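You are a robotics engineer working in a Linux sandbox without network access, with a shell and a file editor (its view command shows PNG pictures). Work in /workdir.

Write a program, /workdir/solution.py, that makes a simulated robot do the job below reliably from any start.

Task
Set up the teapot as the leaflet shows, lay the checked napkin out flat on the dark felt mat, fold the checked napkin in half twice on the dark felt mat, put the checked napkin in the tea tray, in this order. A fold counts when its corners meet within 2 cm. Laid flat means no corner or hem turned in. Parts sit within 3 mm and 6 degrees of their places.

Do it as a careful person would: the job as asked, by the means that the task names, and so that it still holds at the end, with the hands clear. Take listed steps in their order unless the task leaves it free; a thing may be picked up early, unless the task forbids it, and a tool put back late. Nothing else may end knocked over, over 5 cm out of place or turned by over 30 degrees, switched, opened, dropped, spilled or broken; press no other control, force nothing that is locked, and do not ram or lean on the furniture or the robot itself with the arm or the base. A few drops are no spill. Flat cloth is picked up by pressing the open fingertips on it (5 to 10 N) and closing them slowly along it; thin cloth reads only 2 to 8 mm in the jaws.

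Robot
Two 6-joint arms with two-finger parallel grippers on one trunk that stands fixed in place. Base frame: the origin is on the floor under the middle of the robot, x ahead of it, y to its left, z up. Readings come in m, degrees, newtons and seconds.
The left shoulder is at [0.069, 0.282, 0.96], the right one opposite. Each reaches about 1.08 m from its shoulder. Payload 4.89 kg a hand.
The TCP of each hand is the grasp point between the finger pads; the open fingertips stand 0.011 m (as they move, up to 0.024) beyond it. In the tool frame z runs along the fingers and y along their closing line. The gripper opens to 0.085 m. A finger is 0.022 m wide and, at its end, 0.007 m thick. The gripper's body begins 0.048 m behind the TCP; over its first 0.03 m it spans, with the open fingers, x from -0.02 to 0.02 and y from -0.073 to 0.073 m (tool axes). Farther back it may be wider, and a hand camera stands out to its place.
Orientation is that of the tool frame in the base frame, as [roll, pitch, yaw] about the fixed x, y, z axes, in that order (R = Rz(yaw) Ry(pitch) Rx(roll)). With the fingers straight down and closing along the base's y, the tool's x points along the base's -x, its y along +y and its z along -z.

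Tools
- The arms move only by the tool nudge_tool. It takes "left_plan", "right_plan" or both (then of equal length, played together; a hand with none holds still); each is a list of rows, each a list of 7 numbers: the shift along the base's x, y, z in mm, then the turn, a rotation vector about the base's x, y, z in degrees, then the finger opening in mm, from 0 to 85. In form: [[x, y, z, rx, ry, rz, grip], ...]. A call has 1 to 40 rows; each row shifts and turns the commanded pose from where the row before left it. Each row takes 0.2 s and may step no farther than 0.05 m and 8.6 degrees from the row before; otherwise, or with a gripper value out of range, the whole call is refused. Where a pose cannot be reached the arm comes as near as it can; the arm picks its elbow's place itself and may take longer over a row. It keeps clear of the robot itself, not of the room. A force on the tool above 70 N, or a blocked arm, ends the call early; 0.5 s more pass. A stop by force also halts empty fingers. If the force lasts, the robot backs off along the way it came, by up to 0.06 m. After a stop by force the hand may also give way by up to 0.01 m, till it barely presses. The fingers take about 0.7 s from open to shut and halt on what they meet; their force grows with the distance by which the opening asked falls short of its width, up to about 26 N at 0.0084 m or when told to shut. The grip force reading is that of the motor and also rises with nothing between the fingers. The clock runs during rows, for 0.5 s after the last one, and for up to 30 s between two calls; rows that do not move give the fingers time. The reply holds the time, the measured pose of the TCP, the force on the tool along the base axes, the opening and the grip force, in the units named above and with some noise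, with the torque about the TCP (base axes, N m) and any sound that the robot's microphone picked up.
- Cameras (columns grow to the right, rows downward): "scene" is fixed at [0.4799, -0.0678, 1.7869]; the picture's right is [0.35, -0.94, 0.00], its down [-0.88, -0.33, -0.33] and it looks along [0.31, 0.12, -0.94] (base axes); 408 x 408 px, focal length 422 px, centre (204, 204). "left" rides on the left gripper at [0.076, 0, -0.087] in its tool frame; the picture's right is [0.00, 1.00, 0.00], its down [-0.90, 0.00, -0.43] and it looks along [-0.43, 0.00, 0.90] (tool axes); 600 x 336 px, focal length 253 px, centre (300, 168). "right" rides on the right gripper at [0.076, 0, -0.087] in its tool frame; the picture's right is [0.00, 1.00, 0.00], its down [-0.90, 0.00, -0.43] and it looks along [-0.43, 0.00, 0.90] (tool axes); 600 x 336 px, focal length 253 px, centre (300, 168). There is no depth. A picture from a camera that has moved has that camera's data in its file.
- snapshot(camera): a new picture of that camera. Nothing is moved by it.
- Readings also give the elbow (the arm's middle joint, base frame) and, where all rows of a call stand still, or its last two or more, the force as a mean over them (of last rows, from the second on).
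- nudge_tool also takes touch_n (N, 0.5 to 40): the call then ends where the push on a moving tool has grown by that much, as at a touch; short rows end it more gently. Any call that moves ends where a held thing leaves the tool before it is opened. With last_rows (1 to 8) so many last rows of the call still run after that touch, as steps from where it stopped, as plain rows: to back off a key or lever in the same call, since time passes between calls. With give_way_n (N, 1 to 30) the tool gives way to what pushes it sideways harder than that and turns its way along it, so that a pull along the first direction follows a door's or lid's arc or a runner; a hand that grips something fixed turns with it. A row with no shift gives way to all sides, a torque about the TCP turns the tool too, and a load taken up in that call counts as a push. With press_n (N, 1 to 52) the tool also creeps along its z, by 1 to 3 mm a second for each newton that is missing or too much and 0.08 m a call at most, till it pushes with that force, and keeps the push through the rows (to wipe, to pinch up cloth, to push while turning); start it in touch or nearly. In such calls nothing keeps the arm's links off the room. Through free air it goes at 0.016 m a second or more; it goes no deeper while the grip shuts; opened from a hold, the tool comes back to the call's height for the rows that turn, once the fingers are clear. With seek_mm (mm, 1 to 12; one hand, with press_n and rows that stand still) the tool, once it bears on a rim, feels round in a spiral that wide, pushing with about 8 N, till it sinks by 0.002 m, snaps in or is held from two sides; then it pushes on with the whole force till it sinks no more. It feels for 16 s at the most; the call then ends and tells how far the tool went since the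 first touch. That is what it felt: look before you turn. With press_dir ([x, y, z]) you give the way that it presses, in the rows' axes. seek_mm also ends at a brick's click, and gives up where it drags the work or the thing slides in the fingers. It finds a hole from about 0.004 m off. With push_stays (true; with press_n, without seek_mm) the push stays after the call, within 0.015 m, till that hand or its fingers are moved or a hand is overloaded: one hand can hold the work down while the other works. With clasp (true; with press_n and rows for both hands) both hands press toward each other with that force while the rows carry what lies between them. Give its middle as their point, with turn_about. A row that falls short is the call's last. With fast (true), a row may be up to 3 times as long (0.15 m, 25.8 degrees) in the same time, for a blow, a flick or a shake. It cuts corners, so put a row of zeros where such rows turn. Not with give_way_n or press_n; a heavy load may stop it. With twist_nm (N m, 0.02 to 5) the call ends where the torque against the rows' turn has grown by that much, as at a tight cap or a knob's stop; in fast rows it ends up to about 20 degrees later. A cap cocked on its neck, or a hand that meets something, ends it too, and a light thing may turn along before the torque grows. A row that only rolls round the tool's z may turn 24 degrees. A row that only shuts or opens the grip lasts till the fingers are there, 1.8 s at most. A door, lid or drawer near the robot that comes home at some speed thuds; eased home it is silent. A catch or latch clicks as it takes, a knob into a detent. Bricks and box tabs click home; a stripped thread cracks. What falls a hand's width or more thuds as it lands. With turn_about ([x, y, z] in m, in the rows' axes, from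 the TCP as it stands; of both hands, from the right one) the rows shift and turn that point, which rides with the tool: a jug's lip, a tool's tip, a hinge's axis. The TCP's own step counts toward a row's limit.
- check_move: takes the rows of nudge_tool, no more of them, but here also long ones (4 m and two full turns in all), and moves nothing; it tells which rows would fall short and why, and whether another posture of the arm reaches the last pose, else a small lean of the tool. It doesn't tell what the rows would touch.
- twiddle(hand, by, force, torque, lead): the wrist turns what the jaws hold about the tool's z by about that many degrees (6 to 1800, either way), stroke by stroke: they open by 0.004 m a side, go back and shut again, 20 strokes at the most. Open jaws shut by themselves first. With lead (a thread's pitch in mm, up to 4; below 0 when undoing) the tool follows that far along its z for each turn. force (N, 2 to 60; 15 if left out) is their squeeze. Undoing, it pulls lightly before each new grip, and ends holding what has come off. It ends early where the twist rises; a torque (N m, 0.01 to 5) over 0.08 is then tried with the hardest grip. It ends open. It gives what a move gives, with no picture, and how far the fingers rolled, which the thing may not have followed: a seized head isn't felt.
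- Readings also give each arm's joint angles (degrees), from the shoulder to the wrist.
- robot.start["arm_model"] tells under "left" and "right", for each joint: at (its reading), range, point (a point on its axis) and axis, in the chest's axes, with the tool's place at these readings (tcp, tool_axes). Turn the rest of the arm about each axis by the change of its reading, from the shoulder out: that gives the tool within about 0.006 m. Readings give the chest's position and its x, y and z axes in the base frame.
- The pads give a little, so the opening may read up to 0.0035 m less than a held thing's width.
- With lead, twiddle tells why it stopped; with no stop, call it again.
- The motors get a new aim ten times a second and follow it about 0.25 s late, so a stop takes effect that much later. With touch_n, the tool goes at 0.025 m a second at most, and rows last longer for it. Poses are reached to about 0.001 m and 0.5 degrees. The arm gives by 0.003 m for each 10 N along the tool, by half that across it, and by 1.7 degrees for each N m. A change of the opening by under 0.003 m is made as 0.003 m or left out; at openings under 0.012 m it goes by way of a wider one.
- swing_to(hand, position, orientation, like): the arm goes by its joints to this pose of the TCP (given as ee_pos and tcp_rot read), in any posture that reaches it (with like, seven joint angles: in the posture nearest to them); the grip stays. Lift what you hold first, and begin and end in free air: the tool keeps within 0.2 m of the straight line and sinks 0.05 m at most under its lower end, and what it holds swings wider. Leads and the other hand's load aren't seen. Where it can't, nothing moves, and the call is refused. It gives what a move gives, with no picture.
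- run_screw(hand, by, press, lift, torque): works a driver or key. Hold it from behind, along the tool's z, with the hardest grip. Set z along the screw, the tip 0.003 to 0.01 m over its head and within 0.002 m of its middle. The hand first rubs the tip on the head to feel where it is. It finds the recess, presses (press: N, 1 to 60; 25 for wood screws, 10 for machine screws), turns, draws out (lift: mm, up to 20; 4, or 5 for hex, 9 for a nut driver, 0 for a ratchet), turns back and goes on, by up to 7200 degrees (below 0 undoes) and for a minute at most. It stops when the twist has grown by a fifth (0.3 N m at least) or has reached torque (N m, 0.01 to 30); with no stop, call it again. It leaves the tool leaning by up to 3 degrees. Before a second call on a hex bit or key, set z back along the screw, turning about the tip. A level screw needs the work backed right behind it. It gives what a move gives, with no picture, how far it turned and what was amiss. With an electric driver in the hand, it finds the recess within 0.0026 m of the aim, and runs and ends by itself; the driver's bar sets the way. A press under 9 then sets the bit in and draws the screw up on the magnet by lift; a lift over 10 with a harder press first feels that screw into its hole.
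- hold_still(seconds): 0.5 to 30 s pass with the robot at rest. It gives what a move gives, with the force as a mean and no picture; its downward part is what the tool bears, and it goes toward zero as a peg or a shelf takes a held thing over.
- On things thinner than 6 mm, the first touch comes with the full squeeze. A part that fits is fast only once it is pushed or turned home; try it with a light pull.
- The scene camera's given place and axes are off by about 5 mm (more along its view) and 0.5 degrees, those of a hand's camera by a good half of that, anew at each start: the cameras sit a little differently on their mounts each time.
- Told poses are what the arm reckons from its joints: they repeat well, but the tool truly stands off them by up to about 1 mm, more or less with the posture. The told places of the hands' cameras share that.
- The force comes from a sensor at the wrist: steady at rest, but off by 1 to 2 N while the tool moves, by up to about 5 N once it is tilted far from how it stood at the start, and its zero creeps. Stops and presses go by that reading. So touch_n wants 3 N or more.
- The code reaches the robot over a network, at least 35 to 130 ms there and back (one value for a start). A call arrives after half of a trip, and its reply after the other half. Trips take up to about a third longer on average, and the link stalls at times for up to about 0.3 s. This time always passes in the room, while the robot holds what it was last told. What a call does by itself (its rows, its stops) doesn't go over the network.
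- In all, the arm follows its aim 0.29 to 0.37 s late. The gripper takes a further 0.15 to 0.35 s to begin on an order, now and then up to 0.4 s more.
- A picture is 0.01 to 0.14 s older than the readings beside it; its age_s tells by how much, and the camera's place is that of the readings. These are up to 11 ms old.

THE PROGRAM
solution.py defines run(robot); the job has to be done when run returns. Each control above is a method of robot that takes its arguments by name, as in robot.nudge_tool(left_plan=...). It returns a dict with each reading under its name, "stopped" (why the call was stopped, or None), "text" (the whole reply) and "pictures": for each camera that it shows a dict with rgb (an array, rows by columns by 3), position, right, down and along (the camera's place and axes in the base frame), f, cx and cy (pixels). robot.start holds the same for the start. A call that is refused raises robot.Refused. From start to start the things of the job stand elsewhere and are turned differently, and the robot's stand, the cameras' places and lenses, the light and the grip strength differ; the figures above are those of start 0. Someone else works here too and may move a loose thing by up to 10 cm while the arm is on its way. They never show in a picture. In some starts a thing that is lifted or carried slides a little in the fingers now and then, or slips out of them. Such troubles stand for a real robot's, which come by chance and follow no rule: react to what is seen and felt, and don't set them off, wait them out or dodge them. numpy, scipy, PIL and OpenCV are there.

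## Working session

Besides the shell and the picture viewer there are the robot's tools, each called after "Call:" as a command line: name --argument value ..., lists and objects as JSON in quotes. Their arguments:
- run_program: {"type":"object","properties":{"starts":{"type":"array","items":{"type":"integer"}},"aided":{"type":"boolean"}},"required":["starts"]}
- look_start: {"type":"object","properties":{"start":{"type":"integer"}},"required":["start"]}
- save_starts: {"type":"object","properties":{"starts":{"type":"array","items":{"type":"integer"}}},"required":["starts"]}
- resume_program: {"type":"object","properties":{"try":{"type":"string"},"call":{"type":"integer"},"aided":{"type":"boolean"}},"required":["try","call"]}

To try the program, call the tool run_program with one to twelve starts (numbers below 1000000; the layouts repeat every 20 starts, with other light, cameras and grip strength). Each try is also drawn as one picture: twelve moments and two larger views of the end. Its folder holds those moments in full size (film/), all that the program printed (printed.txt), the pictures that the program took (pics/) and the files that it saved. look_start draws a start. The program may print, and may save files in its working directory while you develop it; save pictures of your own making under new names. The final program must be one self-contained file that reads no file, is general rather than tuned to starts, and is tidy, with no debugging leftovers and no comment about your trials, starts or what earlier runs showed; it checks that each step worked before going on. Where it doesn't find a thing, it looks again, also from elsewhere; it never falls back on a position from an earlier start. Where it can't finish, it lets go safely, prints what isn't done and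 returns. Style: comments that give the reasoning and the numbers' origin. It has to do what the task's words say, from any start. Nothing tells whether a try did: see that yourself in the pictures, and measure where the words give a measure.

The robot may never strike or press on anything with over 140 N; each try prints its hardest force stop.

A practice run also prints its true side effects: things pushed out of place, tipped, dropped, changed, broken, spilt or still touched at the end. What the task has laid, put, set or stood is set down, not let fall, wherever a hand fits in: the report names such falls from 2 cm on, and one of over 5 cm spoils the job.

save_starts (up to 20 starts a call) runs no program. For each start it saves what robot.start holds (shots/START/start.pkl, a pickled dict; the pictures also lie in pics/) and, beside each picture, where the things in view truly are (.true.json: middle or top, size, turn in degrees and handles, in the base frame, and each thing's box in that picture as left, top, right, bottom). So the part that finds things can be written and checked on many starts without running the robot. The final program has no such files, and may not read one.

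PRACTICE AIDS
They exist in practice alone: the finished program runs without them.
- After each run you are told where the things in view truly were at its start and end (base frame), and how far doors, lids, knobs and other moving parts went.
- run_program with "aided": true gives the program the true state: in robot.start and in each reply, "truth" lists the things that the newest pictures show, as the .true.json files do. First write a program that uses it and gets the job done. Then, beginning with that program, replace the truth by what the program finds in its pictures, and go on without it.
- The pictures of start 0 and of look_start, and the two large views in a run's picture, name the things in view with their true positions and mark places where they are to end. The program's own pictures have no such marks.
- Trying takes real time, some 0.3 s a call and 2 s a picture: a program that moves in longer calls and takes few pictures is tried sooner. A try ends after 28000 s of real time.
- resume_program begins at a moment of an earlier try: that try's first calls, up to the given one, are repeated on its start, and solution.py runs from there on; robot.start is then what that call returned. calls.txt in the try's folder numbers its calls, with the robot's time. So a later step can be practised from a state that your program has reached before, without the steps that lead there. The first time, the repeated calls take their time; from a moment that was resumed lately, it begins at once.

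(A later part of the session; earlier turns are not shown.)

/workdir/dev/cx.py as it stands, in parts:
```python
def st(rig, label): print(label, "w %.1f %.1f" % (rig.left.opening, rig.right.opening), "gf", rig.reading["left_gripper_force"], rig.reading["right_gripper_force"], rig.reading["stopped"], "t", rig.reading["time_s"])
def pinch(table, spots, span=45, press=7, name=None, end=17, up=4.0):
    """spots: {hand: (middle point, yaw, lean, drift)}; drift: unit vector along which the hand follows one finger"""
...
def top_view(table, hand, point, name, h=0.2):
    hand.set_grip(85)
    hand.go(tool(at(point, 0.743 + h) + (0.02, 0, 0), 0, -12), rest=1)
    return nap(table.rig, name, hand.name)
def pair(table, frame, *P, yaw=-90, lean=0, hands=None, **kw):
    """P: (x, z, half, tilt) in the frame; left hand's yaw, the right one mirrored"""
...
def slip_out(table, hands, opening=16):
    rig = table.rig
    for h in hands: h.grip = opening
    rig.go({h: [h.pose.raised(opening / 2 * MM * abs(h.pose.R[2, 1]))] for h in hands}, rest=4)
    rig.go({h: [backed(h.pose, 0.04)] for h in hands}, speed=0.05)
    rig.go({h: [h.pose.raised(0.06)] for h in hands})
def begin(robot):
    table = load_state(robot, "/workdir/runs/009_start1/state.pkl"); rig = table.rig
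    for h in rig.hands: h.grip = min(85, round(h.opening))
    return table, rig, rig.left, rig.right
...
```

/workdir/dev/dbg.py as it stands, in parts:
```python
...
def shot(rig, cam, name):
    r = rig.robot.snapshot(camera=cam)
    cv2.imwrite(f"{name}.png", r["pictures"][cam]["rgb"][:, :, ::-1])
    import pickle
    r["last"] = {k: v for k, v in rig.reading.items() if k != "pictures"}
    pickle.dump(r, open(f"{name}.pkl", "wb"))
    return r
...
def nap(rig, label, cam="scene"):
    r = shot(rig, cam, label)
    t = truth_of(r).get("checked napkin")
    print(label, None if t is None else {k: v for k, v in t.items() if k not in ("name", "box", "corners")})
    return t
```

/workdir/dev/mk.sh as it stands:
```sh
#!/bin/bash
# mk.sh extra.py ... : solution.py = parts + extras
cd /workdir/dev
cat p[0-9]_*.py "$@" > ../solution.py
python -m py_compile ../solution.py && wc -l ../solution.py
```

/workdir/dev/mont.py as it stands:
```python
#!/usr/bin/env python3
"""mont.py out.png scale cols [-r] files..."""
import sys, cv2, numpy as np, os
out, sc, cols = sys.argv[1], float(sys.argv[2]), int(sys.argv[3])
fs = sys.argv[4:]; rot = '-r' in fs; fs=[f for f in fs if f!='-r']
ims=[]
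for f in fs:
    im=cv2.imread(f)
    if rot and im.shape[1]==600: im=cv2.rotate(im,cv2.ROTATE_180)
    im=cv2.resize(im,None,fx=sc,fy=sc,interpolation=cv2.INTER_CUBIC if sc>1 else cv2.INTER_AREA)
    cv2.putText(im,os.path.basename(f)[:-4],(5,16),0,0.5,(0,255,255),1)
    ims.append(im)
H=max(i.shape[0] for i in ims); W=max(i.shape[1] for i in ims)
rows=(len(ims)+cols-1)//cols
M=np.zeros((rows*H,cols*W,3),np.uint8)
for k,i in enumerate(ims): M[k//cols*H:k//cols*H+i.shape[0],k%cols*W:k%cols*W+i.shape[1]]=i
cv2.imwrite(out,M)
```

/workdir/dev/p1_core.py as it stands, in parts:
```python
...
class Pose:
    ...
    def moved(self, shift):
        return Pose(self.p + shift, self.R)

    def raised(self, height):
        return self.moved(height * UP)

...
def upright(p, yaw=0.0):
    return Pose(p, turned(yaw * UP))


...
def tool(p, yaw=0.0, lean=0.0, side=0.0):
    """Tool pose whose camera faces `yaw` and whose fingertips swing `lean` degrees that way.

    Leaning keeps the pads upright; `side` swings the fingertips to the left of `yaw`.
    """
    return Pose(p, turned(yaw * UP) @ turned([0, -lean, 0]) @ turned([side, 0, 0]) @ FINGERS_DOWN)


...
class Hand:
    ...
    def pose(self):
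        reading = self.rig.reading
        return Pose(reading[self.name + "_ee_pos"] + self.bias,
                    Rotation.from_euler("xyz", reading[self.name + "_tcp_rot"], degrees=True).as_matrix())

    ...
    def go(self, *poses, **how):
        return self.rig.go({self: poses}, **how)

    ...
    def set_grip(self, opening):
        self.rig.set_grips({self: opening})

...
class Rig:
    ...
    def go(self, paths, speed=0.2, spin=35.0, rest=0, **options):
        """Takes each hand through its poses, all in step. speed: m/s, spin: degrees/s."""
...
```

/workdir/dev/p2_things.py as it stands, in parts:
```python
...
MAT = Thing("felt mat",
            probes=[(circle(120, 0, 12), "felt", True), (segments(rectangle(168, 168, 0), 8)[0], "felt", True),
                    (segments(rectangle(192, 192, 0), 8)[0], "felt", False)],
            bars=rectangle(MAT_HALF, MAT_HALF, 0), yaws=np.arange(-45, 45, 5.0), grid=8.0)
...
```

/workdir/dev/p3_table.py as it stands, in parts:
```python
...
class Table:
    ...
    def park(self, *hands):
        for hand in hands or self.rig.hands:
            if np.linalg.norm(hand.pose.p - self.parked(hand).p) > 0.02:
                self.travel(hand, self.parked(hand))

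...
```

Call:
resume_program --try "018_start1" --call 270 --aided true

```text
start 1: the program ran to its end; ended at 527 s after 28 calls; force stops 0; side effects: none; picture: runs/022_start1/film.png
truly, at the start (base frame, m): tealight glass middle [0.716, -0.19, 0.749], turned 104.0 degrees; tealight middle [0.701, -0.1, 0.751], turned 128.0 degrees; warmer cross middle [0.724, 0.044, 0.75], turned -48.0 degrees; teapot middle [0.907, 0.044, 0.781], turned 112.0 degrees; tea infuser middle [0.791, -0.19, 0.773], turned -86.0 degrees; teapot lid middle [0.853, -0.113, 0.759], turned 176.0 degrees; checked napkin middle [0.797, 0.299, 0.758], its own corners [[0.742, 0.395, 0.757], [0.775, 0.283, 0.741], [0.828, 0.185, 0.741], [0.843, 0.395, 0.741]], 33% lying open; dark felt mat top [0.828, -0.03, 0.743], turned 180.0 degrees; tea tray top [0.843, -0.36, 0.746], turned 180.0 degrees; tea tray middle [0.843, -0.36, 0.752], turned -90.0 degrees
truly, at the end (base frame, m): tealight glass middle [0.97, -0.36, 0.758], turned 74.0 degrees; tealight middle [0.97, -0.36, 0.764], turned 105.0 degrees; warmer cross middle [0.97, -0.361, 0.789], turned -90.0 degrees; teapot middle [0.97, -0.358, 0.834], turned -90.0 degrees; tea infuser middle [0.971, -0.359, 0.852], turned -100.0 degrees; teapot lid middle [0.972, -0.359, 0.891], turned 159.0 degrees; checked napkin middle [0.809, -0.034, 0.744], its own corners [[0.871, 0.106, 0.744], [0.87, 0.101, 0.745], [0.867, -0.171, 0.757], [0.87, -0.172, 0.744]], 51% lying open; dark felt mat top [0.828, -0.03, 0.743], turned 180.0 degrees; tea tray top [0.843, -0.36, 0.746], turned 180.0 degrees
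t0 {'centre': [0.794, -0.03, 0.746], 'top_z': 0.762, 'own_corners': [[0.655, 0.103, 0.744], [0.931, 0.104, 0.744], [0.926, -0.168, 0.757], [0.652, -0.157, 0.745]], 'lies_open': 0.95}
off left [-0.1904  0.3495 -0.8442]
off right [0.1071 0.5101 0.5272]
F [np.float64(1.7), np.float64(-0.4)]
pinched w 2.0 2.0 gf 20.9 21.2 None t 500.0
up w 2.0 2.0 gf 21.2 21.0 None t 502.7
h1 {'centre': [0.792, -0.031, 0.842], 'top_z': 0.918, 'own_corners': [[0.792, 0.11, 0.782], [0.793, 0.103, 0.782], [0.808, -0.168, 0.784], [0.793, -0.168, 0.781]], 'lies_open': 0.11}
down w 2.0 2.0 gf 21.1 21.2 None t 509.0
h2 {'centre': [0.809, -0.034, 0.745], 'top_z': 0.76, 'own_corners': [[0.871, 0.106, 0.744], [0.87, 0.101, 0.745], [0.867, -0.171, 0.757], [0.87, -0.172, 0.744]], 'lies_open': 0.5}
t1 {'centre': [0.809, -0.034, 0.744], 'top_z': 0.757, 'own_corners': [[0.871, 0.106, 0.744], [0.87, 0.101, 0.745], [0.867, -0.171, 0.757], [0.87, -0.172, 0.744]], 'lies_open': 0.51}
s2 {'centre': [0.809, -0.034, 0.744], 'top_z': 0.757, 'own_corners': [[0.871, 0.106, 0.744], [0.87, 0.101, 0.745], [0.867, -0.171, 0.757], [0.87, -0.172, 0.744]], 'lies_open': 0.51}
```

```bash
cd /workdir/runs/022_start1; tail -1 calls.txt; python ../../dev/mont.py ../../v/a.png 1.1 2 -r pbl.png pbr.png h1.png h2.png h3.png t1.png
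```

```text
298 527.3 s snapshot
```

View /workdir/v/a.png

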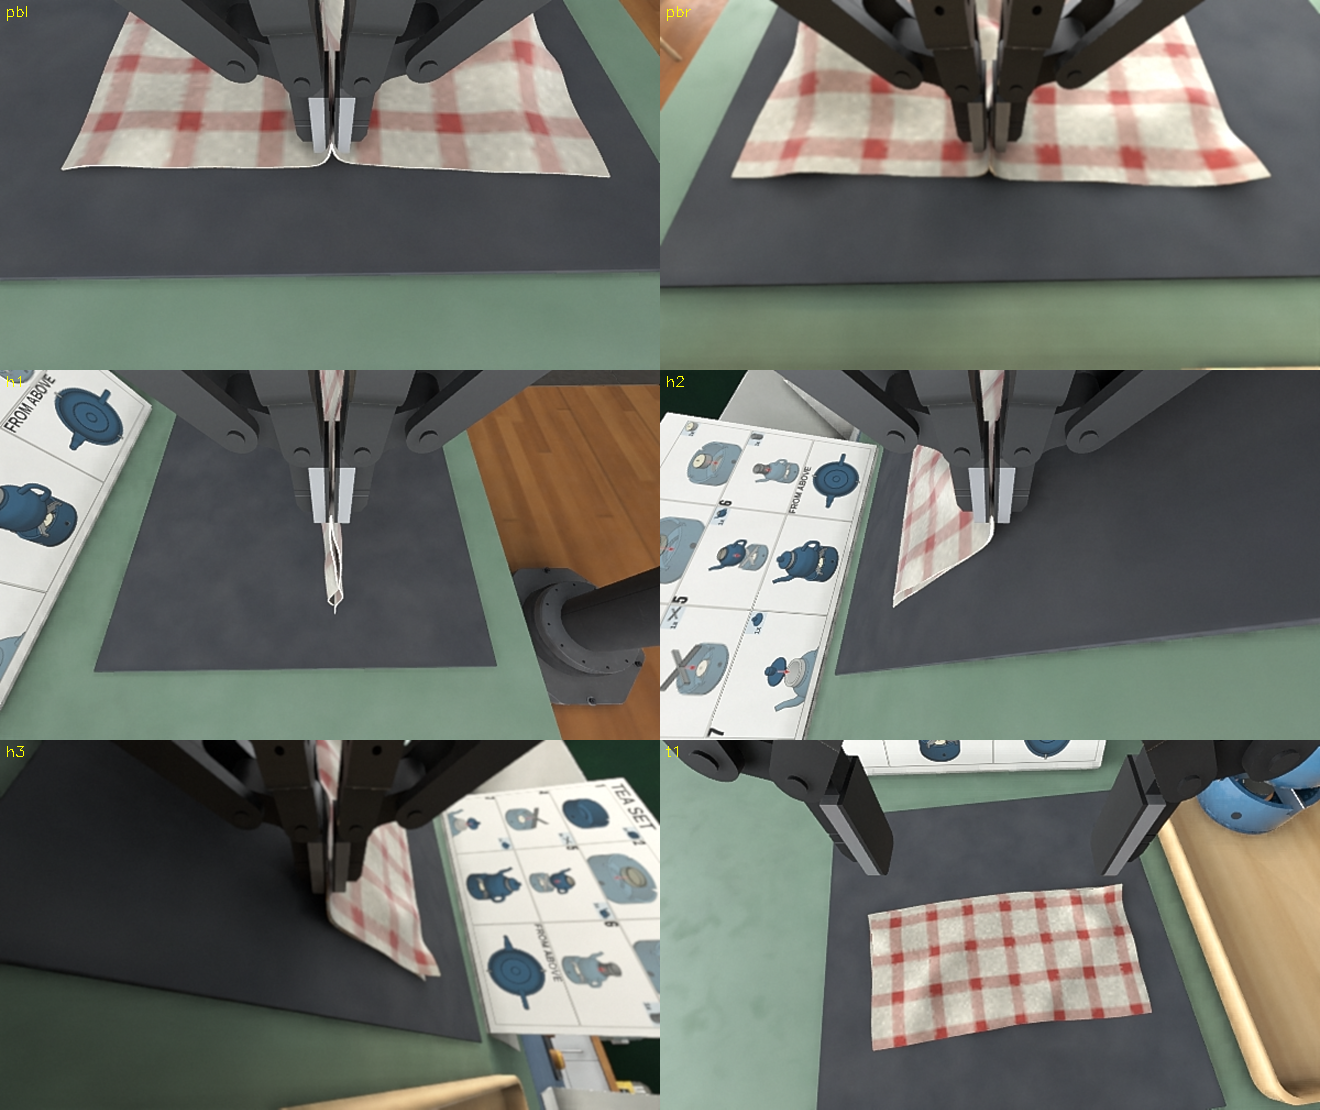

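```bash
cd /workdir/dev; cat > c13.py <<'E'
def run(robot):
    table, rig, L, R = begin(robot)
    t = nap(rig, "t0")
    K = np.array(t["own_corners"])
    m = K.mean(0) - (0.068, 0, 0)
    pinch(table, {R: (m, 0, 0, O)}, name="p")
    R.go(R.pose.raised(0.05), speed=0.08, rest=1); st(rig, "up"); nap(rig, "h0", "right")
    R.go(R.pose.raised(0.11), speed=0.08, rest=1); st(rig, "up"); nap(rig, "h1", "right")
    L.go(tool((0.72, 0.25, 0.9), -70, 60), rest=1); shot(rig, "left", "l1"); table.park(L)
    mat = upright(table.place[MAT].p, 0)
    pair(table, mat, (0.13, 0.15, 0, 45), speed=0.1, rest=1, hands=[R])
    pair(table, mat, (0.1, 0.12, 0, 45), (-0.02, 0.025, 0, 50), (-0.08, 0.008, 0, 50), speed=0.1, rest=1, hands=[R]); st(rig, "down"); nap(rig, "h2", "right")
    slip_out(table, (R,))
    table.park(R)
    top_view(table, L, (0.8, -0.03), "t1", 0.14)
    table.park(L); nap(rig, "s2")
E
./mk.sh dbg.py cx.py c13.py
```

```text
1330 ../solution.py
```

Call:
resume_program --try "022_start1" --call 298 --aided true

```text
start 1: the program ran to its end; ended at 581 s after 30 calls; force stops 0; side effects: none; picture: runs/023_start1/film.png
truly, at the start (base frame, m): tealight glass middle [0.716, -0.19, 0.749], turned 104.0 degrees; tealight middle [0.701, -0.1, 0.751], turned 128.0 degrees; warmer cross middle [0.724, 0.044, 0.75], turned -48.0 degrees; teapot middle [0.907, 0.044, 0.781], turned 112.0 degrees; tea infuser middle [0.791, -0.19, 0.773], turned -86.0 degrees; teapot lid middle [0.853, -0.113, 0.759], turned 176.0 degrees; checked napkin middle [0.797, 0.299, 0.758], its own corners [[0.742, 0.395, 0.757], [0.775, 0.283, 0.741], [0.828, 0.185, 0.741], [0.843, 0.395, 0.741]], 33% lying open; dark felt mat top [0.828, -0.03,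 0.743], turned 180.0 degrees; tea tray top [0.843, -0.36, 0.746], turned 180.0 degrees; tea tray middle [0.843, -0.36, 0.752], turned -90.0 degrees
truly, at the end (base frame, m): tealight glass middle [0.97, -0.36, 0.758], turned 74.0 degrees; warmer cross middle [0.97, -0.361, 0.789], turned -90.0 degrees; teapot middle [0.97, -0.358, 0.834], turned -90.0 degrees; tea infuser middle [0.971, -0.359, 0.852], turned -100.0 degrees; teapot lid middle [0.972, -0.359, 0.891], turned 159.0 degrees; checked napkin middle [0.822, -0.044, 0.758], its own corners [[0.833, 0.003, 0.744], [0.874, 0.015, 0.748], [0.866, 0.028, 0.753], [0.814, -0.083, 0.744]], 26% lying open; dark felt mat top [0.828, -0.03, 0.743], turned 180.0 degrees; tea tray top [0.843, -0.36, 0.746], turned 180.0 degrees
t0 {'centre': [0.809, -0.034, 0.744], 'top_z': 0.757, 'own_corners': [[0.871, 0.106, 0.744], [0.87, 0.101, 0.745], [0.867, -0.171, 0.757], [0.87, -0.172, 0.744]], 'lies_open': 0.51}
off right [ 0.6078 -0.1922  0.1272]
F [np.float64(2.1)]
pinched w 85.1 2.0 gf 0.1 20.8 None t 543.3
up w 85.1 2.0 gf 0.0 20.9 None t 545.1
h0 {'centre': [0.814, -0.034, 0.757], 'top_z': 0.81, 'own_corners': [[0.87, 0.107, 0.744], [0.878, 0.061, 0.744], [0.885, -0.122, 0.759], [0.87, -0.172, 0.744]], 'lies_open': 0.45}
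up w 85.1 2.0 gf 0.0 21.2 None t 547.5
h1 {'centre': [0.8, -0.033, 0.819], 'top_z': 0.921, 'own_corners': [[0.807, 0.05, 0.744], [0.868, -0.015, 0.784], [0.866, -0.069, 0.791], [0.77, -0.111, 0.744]], 'lies_open': 0.19}
down w 85.1 2.0 gf 0.0 21.1 None t 562.7
h2 {'centre': [0.821, -0.043, 0.758], 'top_z': 0.796, 'own_corners': [[0.833, 0.003, 0.744], [0.874, 0.013, 0.748], [0.865, 0.03, 0.755], [0.814, -0.083, 0.744]], 'lies_open': 0.26}
t1 {'centre': [0.822, -0.044, 0.758], 'top_z': 0.793, 'own_corners': [[0.833, 0.003, 0.744], [0.874, 0.015, 0.748], [0.866, 0.028, 0.753], [0.814, -0.083, 0.744]], 'lies_open': 0.26}
s2 {'centre': [0.822, -0.044, 0.758], 'top_z': 0.793, 'own_corners': [[0.833, 0.003, 0.744], [0.874, 0.015, 0.748], [0.866, 0.028, 0.753], [0.814, -0.083, 0.744]], 'lies_open': 0.26}
```

```bash
cd /workdir/runs/023_start1; tail -1 calls.txt; python ../../dev/mont.py ../../v/a.png 1.1 2 -r pbr.png h0.png h1.png l1.png h2.png t1.png
```

```text
328 581.2 s snapshot
```

View /workdir/v/a.png

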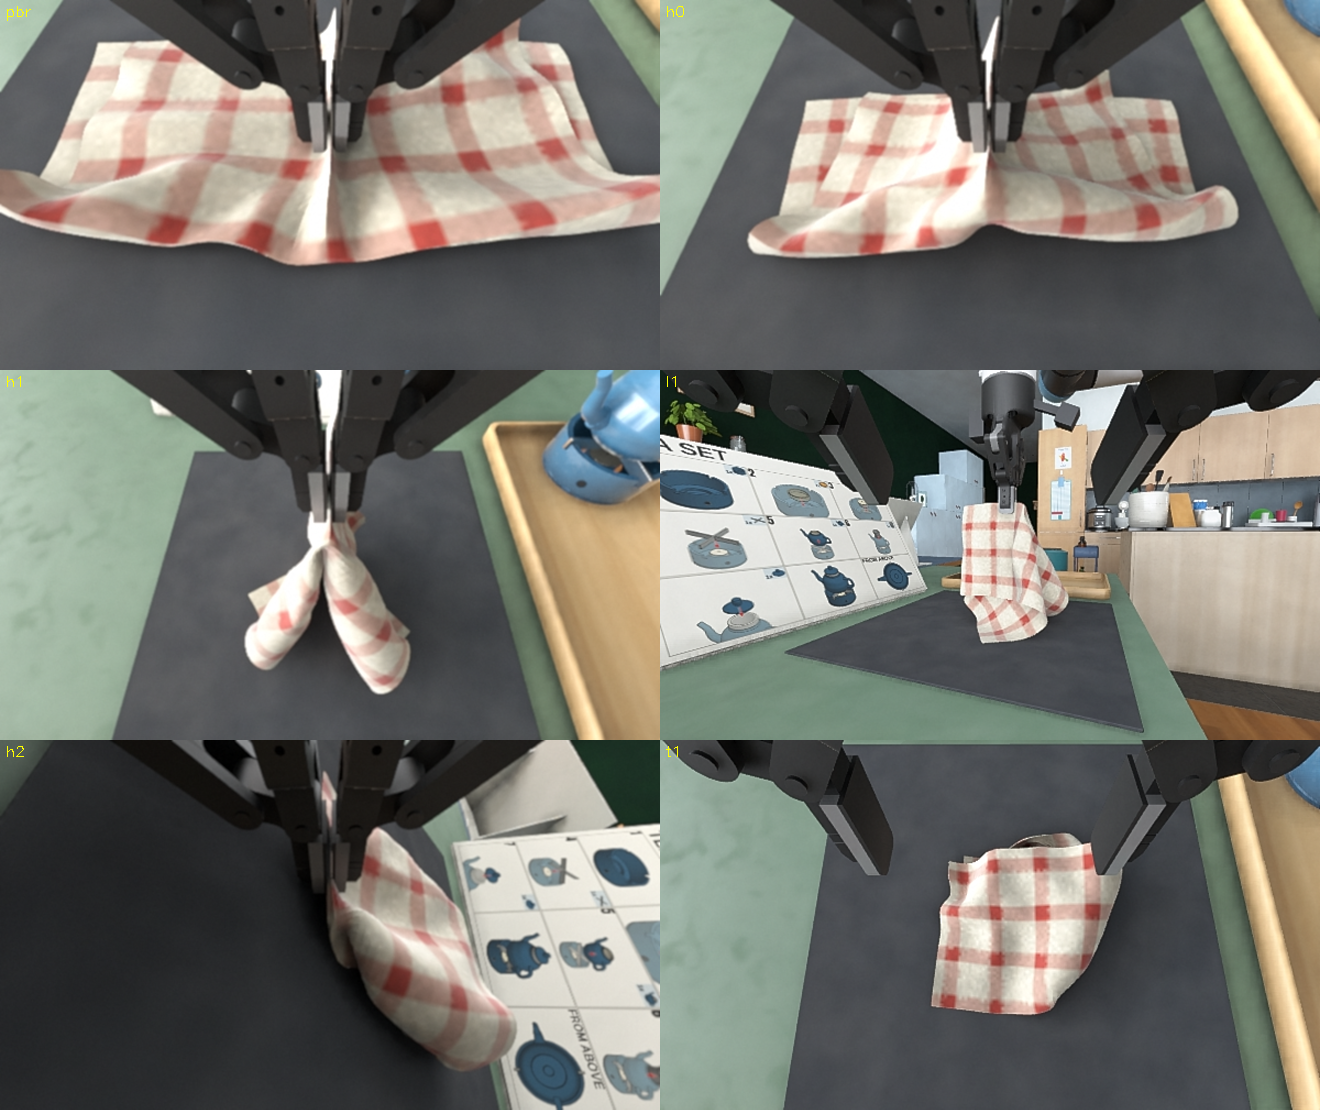

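```bash
cd /workdir/dev; cat > c14.py <<'E'
def run(robot):
    table, rig, L, R = begin(robot)
    t = nap(rig, "t0")
    K = np.array(t["own_corners"])
    m = K.mean(0)
    L.go(tool((0.62, 0.2, 0.86), -50, 60), rest=1)
    pinch(table, {R: (m - (0.131, 0, 0), 0, 0, O)}, span=60, name="p"); nap(rig, "l0", "left")
    low = R.pose
    R.go(low.raised(0.04), speed=0.08, rest=1); st(rig, "up"); nap(rig, "h0", "right"); shot(rig, "left", "l1")
    R.go(low, speed=0.08)
    R.set_grip(30); R.go(low.raised(0.06)); nap(rig, "h1", "right"); shot(rig, "left", "l2")
    pinch(table, {R: (m - (0.065, 0, 0), 0, 0, O)}, span=40, name="q")
    R.go(R.pose.raised(0.16), speed=0.08, rest=1); st(rig, "up"); nap(rig, "h2", "right"); shot(rig, "left", "l3")
    table.park(L)
    mat = upright(table.place[MAT].p, 0)
    pair(table, mat, (0.13, 0.15, 0, 45), speed=0.1, rest=1, hands=[R])
    pair(table, mat, (0.1, 0.12, 0, 45), (-0.02, 0.025, 0, 50), (-0.08, 0.008, 0, 50), speed=0.1, rest=1, hands=[R]); st(rig, "down")
    slip_out(table, (R,))
    top_view(table, R, (0.78, -0.03), "t1", 0.14)
E
./mk.sh dbg.py cx.py c14.py
```

```text
1333 ../solution.py
```

Call:
resume_program --try "022_start1" --call 298 --aided true

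```text
start 1: the program ran to its end; ended at 598 s after 42 calls; force stops 0; side effects: none; picture: runs/024_start1/film.png
truly, at the start (base frame, m): tealight glass middle [0.716, -0.19, 0.749], turned 104.0 degrees; tealight middle [0.701, -0.1, 0.751], turned 128.0 degrees; warmer cross middle [0.724, 0.044, 0.75], turned -48.0 degrees; teapot middle [0.907, 0.044, 0.781], turned 112.0 degrees; tea infuser middle [0.791, -0.19, 0.773], turned -86.0 degrees; teapot lid middle [0.853, -0.113, 0.759], turned 176.0 degrees; checked napkin middle [0.797, 0.299, 0.758], its own corners [[0.742, 0.395, 0.757], [0.775, 0.283, 0.741], [0.828, 0.185, 0.741], [0.843, 0.395, 0.741]], 33% lying open; dark felt mat top [0.828, -0.03, 0.743], turned 180.0 degrees; tea tray top [0.843, -0.36, 0.746], turned 180.0 degrees; tea tray middle [0.843, -0.36, 0.752], turned -90.0 degrees
truly, at the end (base frame, m): teapot middle [0.97, -0.358, 0.834], turned -90.0 degrees; teapot lid middle [0.972, -0.359, 0.891], turned 159.0 degrees; checked napkin middle [0.8, -0.028, 0.752], its own corners [[0.875, 0.025, 0.744], [0.849, 0.02, 0.744], [0.858, 0.036, 0.759], [0.875, 0.033, 0.744]], 26% lying open; dark felt mat top [0.828, -0.03, 0.743], turned 180.0 degrees; tea set leaflet middle [1.158, 0.004, 0.873], turned -95.0 degrees; tea tray middle [0.843, -0.36, 0.752], turned -90.0 degrees; tea warmer middle [0.971, -0.36, 0.768], turned -90.0 degrees
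t0 {'centre': [0.809, -0.034, 0.744], 'top_z': 0.757, 'own_corners': [[0.871, 0.106, 0.744], [0.87, 0.101, 0.745], [0.867, -0.171, 0.757], [0.87, -0.172, 0.744]], 'lies_open': 0.51}
off right [ 0.7078  0.1078 -0.3435]
F [np.float64(0.7)]
pinched w 85.1 3.1 gf 0.0 3.9 None t 551.6
l0 {'centre': [0.802, -0.033, 0.746], 'top_z': 0.765, 'own_corners': [[0.856, 0.104, 0.744], [0.856, 0.097, 0.745], [0.843, -0.158, 0.762], [0.853, -0.17, 0.744]], 'lies_open': 0.47}
up w 85.1 2.5 gf 0.0 2.4 None t 553.3
h0 {'centre': [0.798, -0.032, 0.755], 'top_z': 0.802, 'own_corners': [[0.852, 0.099, 0.744], [0.852, 0.091, 0.745], [0.836, -0.155, 0.76], [0.844, -0.166, 0.744]], 'lies_open': 0.44}
h1 {'centre': [0.798, -0.033, 0.747], 'top_z': 0.772, 'own_corners': [[0.853, 0.1, 0.744], [0.852, 0.092, 0.745], [0.839, -0.159, 0.762], [0.846, -0.167, 0.744]], 'lies_open': 0.45}
off right [0.4078 0.0078 0.2806]
F [np.float64(1.7)]
pinched w 85.1 2.8 gf 0.1 3.3 None t 573.4
up w 85.1 2.8 gf 0.1 3.0 None t 576.6
h2 {'centre': [0.807, -0.031, 0.853], 'top_z': 0.928, 'own_corners': [[0.855, -0.019, 0.776], [0.857, -0.013, 0.804], [0.857, -0.072, 0.798], [0.866, -0.044, 0.778]], 'lies_open': 0.09}
down w 85.1 3.6 gf 0.1 4.8 None t 587.6
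t1 {'centre': [0.8, -0.028, 0.752], 'top_z': 0.771, 'own_corners': [[0.875, 0.025, 0.744], [0.849, 0.02, 0.744], [0.858, 0.036, 0.759], [0.875, 0.033, 0.744]], 'lies_open': 0.26}
```

```bash
cd /workdir/runs/024_start1; tail -1 calls.txt; python ../../dev/mont.py ../../v/a.png 1.1 2 -r pbr.png l0.png h0.png l1.png h1.png l2.png qbr.png h2.png l3.png t1.png
```

```text
340 598.2 s snapshot
```

View /workdir/v/a.png

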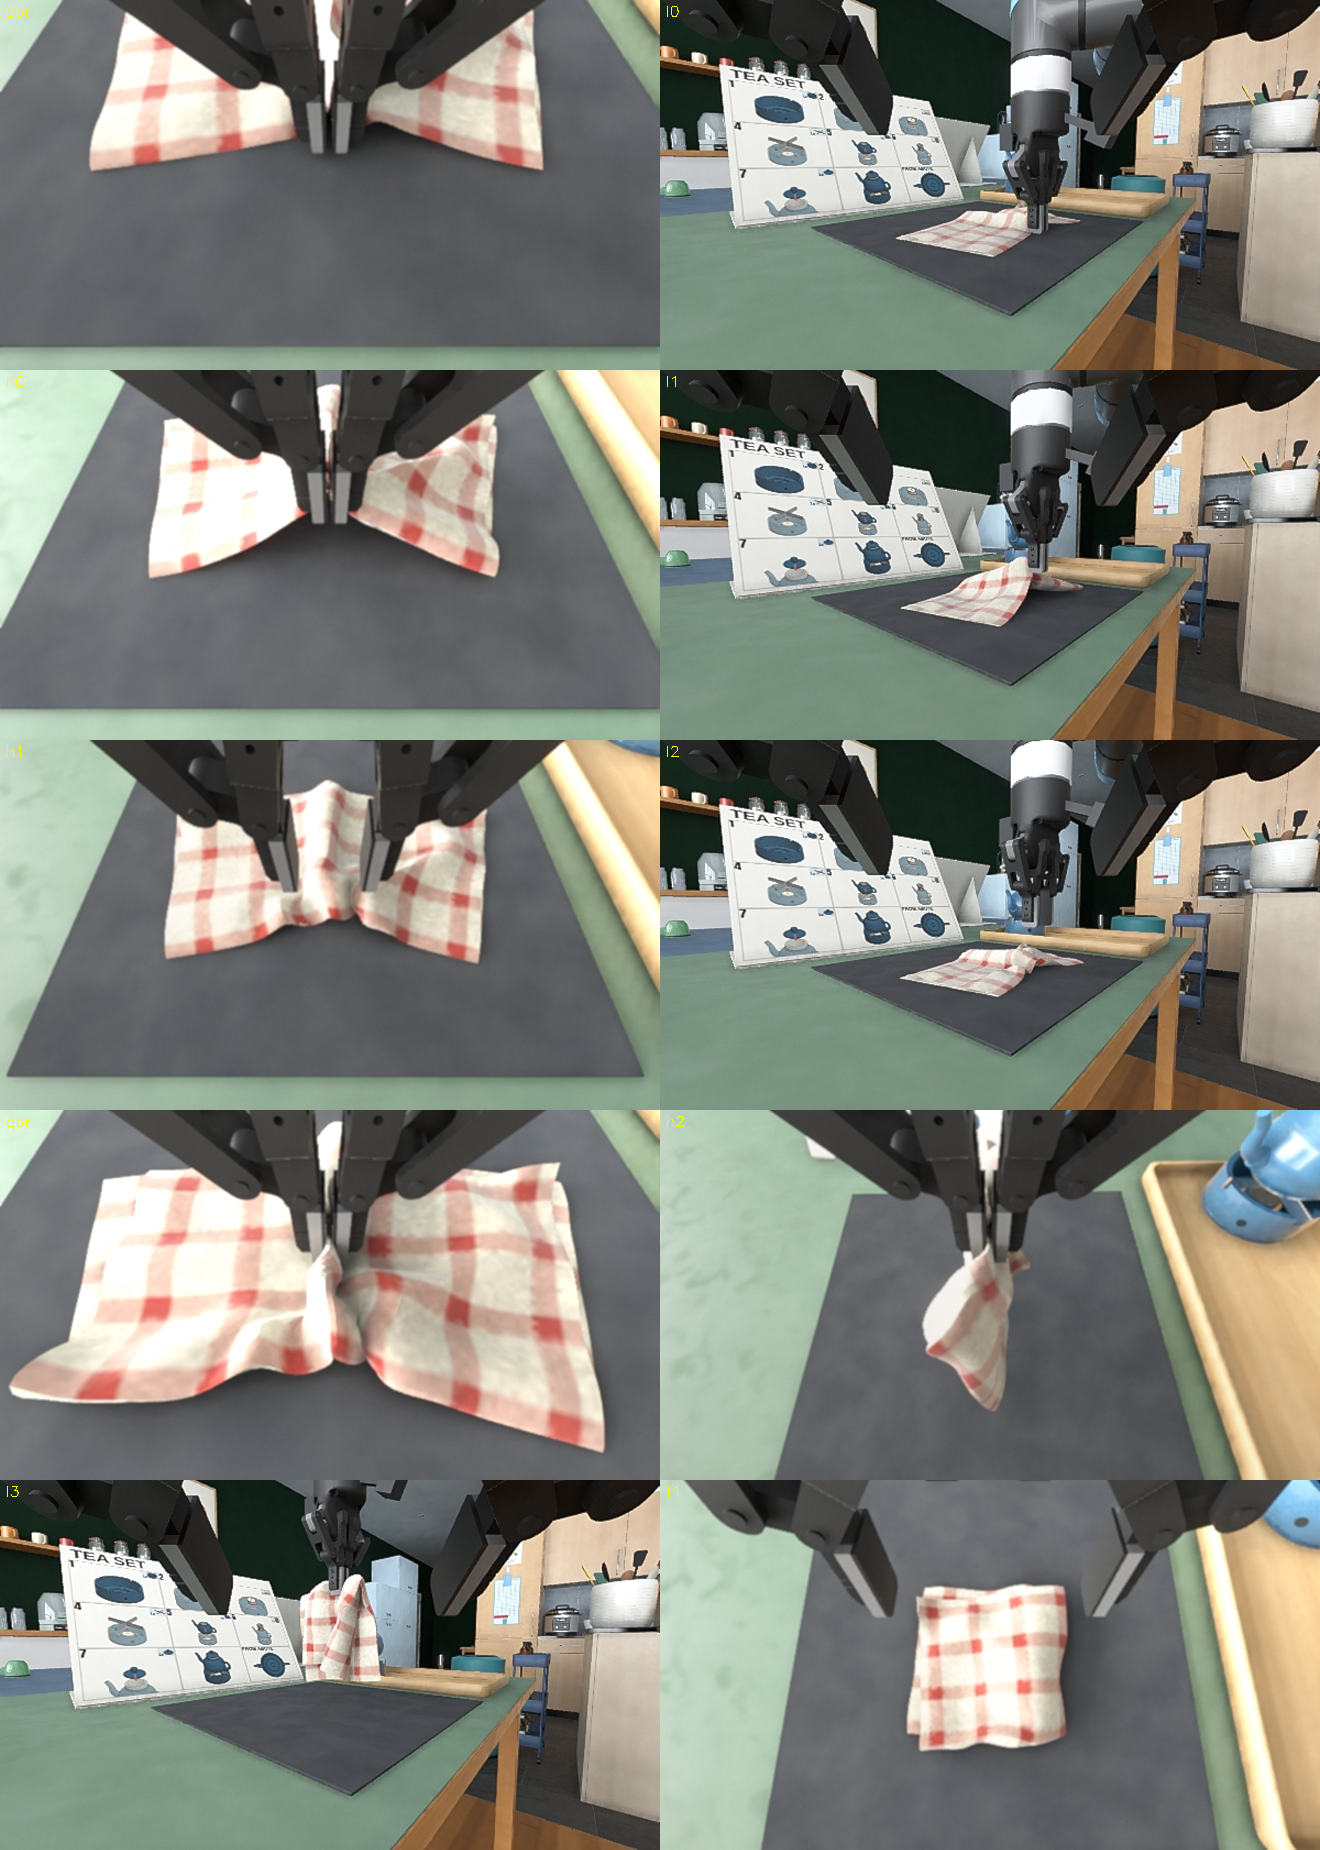

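```bash
cd /workdir/dev; cat > c15.py <<'E'
def run(robot):
    table, rig, L, R = begin(robot)
    t = nap(rig, "t0")
    K = np.array(t["own_corners"])
    Y = np.array([0, 1.0, 0])
    a = (K[0] + K[1]) / 2 - (0.068, 0, 0); b = (K[2] + K[3]) / 2 - (0.068, 0, 0)
    pinch(table, {L: (a - 0.024 * Y + 0.0205 * Y, 0, 0, -Y), R: (b + 0.036 * Y - 0.0205 * Y, 0, 0, Y)}, span=41, name="p", end=13)
    low = {h: h.pose for h in (L, R)}
    rig.go({h: [low[h].raised(0.04).moved(-h.side * 0.015 * Y)] for h in (L, R)}, speed=0.08, rest=1); st(rig, "up"); nap(rig, "h0", "right"); shot(rig, "left", "h1")
    L.go(low[L].raised(0.002), speed=0.05); L.set_grip(30); L.go(low[L].raised(0.05), rest=1); shot(rig, "left", "l1")
    L.set_grip(85); L.go(tool((0.6, 0.25, 0.9), -50, 60), rest=1)
    p = low[R]
    R.go(p.moved((0, 0.05, 0.08)), p.moved((0, 0.11, 0.11)), speed=0.08, rest=1); shot(rig, "left", "l2"); st(rig, "top")
    R.go(p.moved((0, 0.18, 0.08)), p.moved((0, 0.225, 0.03)), speed=0.08, rest=1); shot(rig, "left", "l3")
    R.go(p.moved((0, 0.235, 0.006)), speed=0.05, rest=1); nap(rig, "h2", "right"); st(rig, "down")
    R.set_grip(30); shot(rig, "right", "h3")
    R.go(p.moved((0, 0.235, 0.06)))
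    table.park(L)
    top_view(table, R, (0.78, 0.03), "t1", 0.14)
E
./mk.sh dbg.py cx.py c15.py
```

```text
1333 ../solution.py
```

Call:
resume_program --try "022_start1" --call 298 --aided true

```text
start 1: the program ran to its end; ended at 572 s after 35 calls; force stops 0; side effects: none; picture: runs/025_start1/film.png
truly, at the start (base frame, m): tealight glass middle [0.716, -0.19, 0.749], turned 104.0 degrees; tealight middle [0.701, -0.1, 0.751], turned 128.0 degrees; warmer cross middle [0.724, 0.044, 0.75], turned -48.0 degrees; teapot middle [0.907, 0.044, 0.781], turned 112.0 degrees; tea infuser middle [0.791, -0.19, 0.773], turned -86.0 degrees; teapot lid middle [0.853, -0.113, 0.759], turned 176.0 degrees; checked napkin middle [0.797, 0.299, 0.758], its own corners [[0.742, 0.395, 0.757], [0.775, 0.283, 0.741], [0.828, 0.185, 0.741], [0.843, 0.395, 0.741]], 33% lying open; dark felt mat top [0.828, -0.03, 0.743], turned 180.0 degrees; tea tray top [0.843, -0.36, 0.746], turned 180.0 degrees; tea tray middle [0.843, -0.36, 0.752], turned -90.0 degrees
truly, at the end (base frame, m): tealight glass middle [0.97, -0.36, 0.758], turned 74.0 degrees; warmer cross middle [0.97, -0.361, 0.789], turned -90.0 degrees; teapot middle [0.97, -0.358, 0.834], turned -90.0 degrees; tea infuser middle [0.971, -0.359, 0.852], turned -100.0 degrees; teapot lid middle [0.972, -0.359, 0.891], turned 159.0 degrees; checked napkin middle [0.806, 0.035, 0.751], its own corners [[0.871, 0.106, 0.744], [0.873, 0.1, 0.745], [0.861, 0.135, 0.744], [0.759, -0.061, 0.757]], 30% lying open; dark felt mat top [0.828, -0.03, 0.743], turned 180.0 degrees; tea tray top [0.843, -0.36, 0.746], turned 180.0 degrees; tea set leaflet middle [1.158, 0.004, 0.873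], turned -95.0 degrees; tea tray middle [0.843, -0.36, 0.752], turned -90.0 degrees; tea warmer middle [0.971, -0.36, 0.768], turned -90.0 degrees
t0 {'centre': [0.809, -0.034, 0.744], 'top_z': 0.757, 'own_corners': [[0.871, 0.106, 0.744], [0.87, 0.101, 0.745], [0.867, -0.171, 0.757], [0.87, -0.172, 0.744]], 'lies_open': 0.51}
off left [ 0.869  -0.2487  0.2486]
off right [ 0.7078  0.2078 -0.08  ]
F [np.float64(1.2), np.float64(0.6)]
pinched w 1.7 2.0 gf 20.6 20.5 None t 544.1
up w 1.7 2.0 gf 20.5 20.8 None t 545.7
h0 {'centre': [0.809, -0.034, 0.754], 'top_z': 0.801, 'own_corners': [[0.871, 0.106, 0.745], [0.863, 0.087, 0.787], [0.855, -0.156, 0.796], [0.868, -0.172, 0.744]], 'lies_open': 0.48}
top w 85.1 2.0 gf 0.1 20.9 None t 558.3
h2 {'centre': [0.806, 0.034, 0.751], 'top_z': 0.775, 'own_corners': [[0.871, 0.106, 0.744], [0.873, 0.1, 0.745], [0.851, 0.057, 0.758], [0.759, -0.059, 0.762]], 'lies_open': 0.28}
down w 85.1 2.0 gf 0.1 20.8 None t 562.6
t1 {'centre': [0.806, 0.035, 0.751], 'top_z': 0.779, 'own_corners': [[0.871, 0.106, 0.744], [0.873, 0.1, 0.745], [0.861, 0.135, 0.744], [0.759, -0.061, 0.757]], 'lies_open': 0.3}
```

```bash
cd /workdir/runs/025_start1; tail -1 calls.txt; python ../../dev/mont.py ../../v/a.png 1.1 2 -r pbl.png pbr.png h1.png h0.png l1.png l2.png l3.png h2.png h3.png t1.png
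```

```text
333 572.4 s snapshot
```

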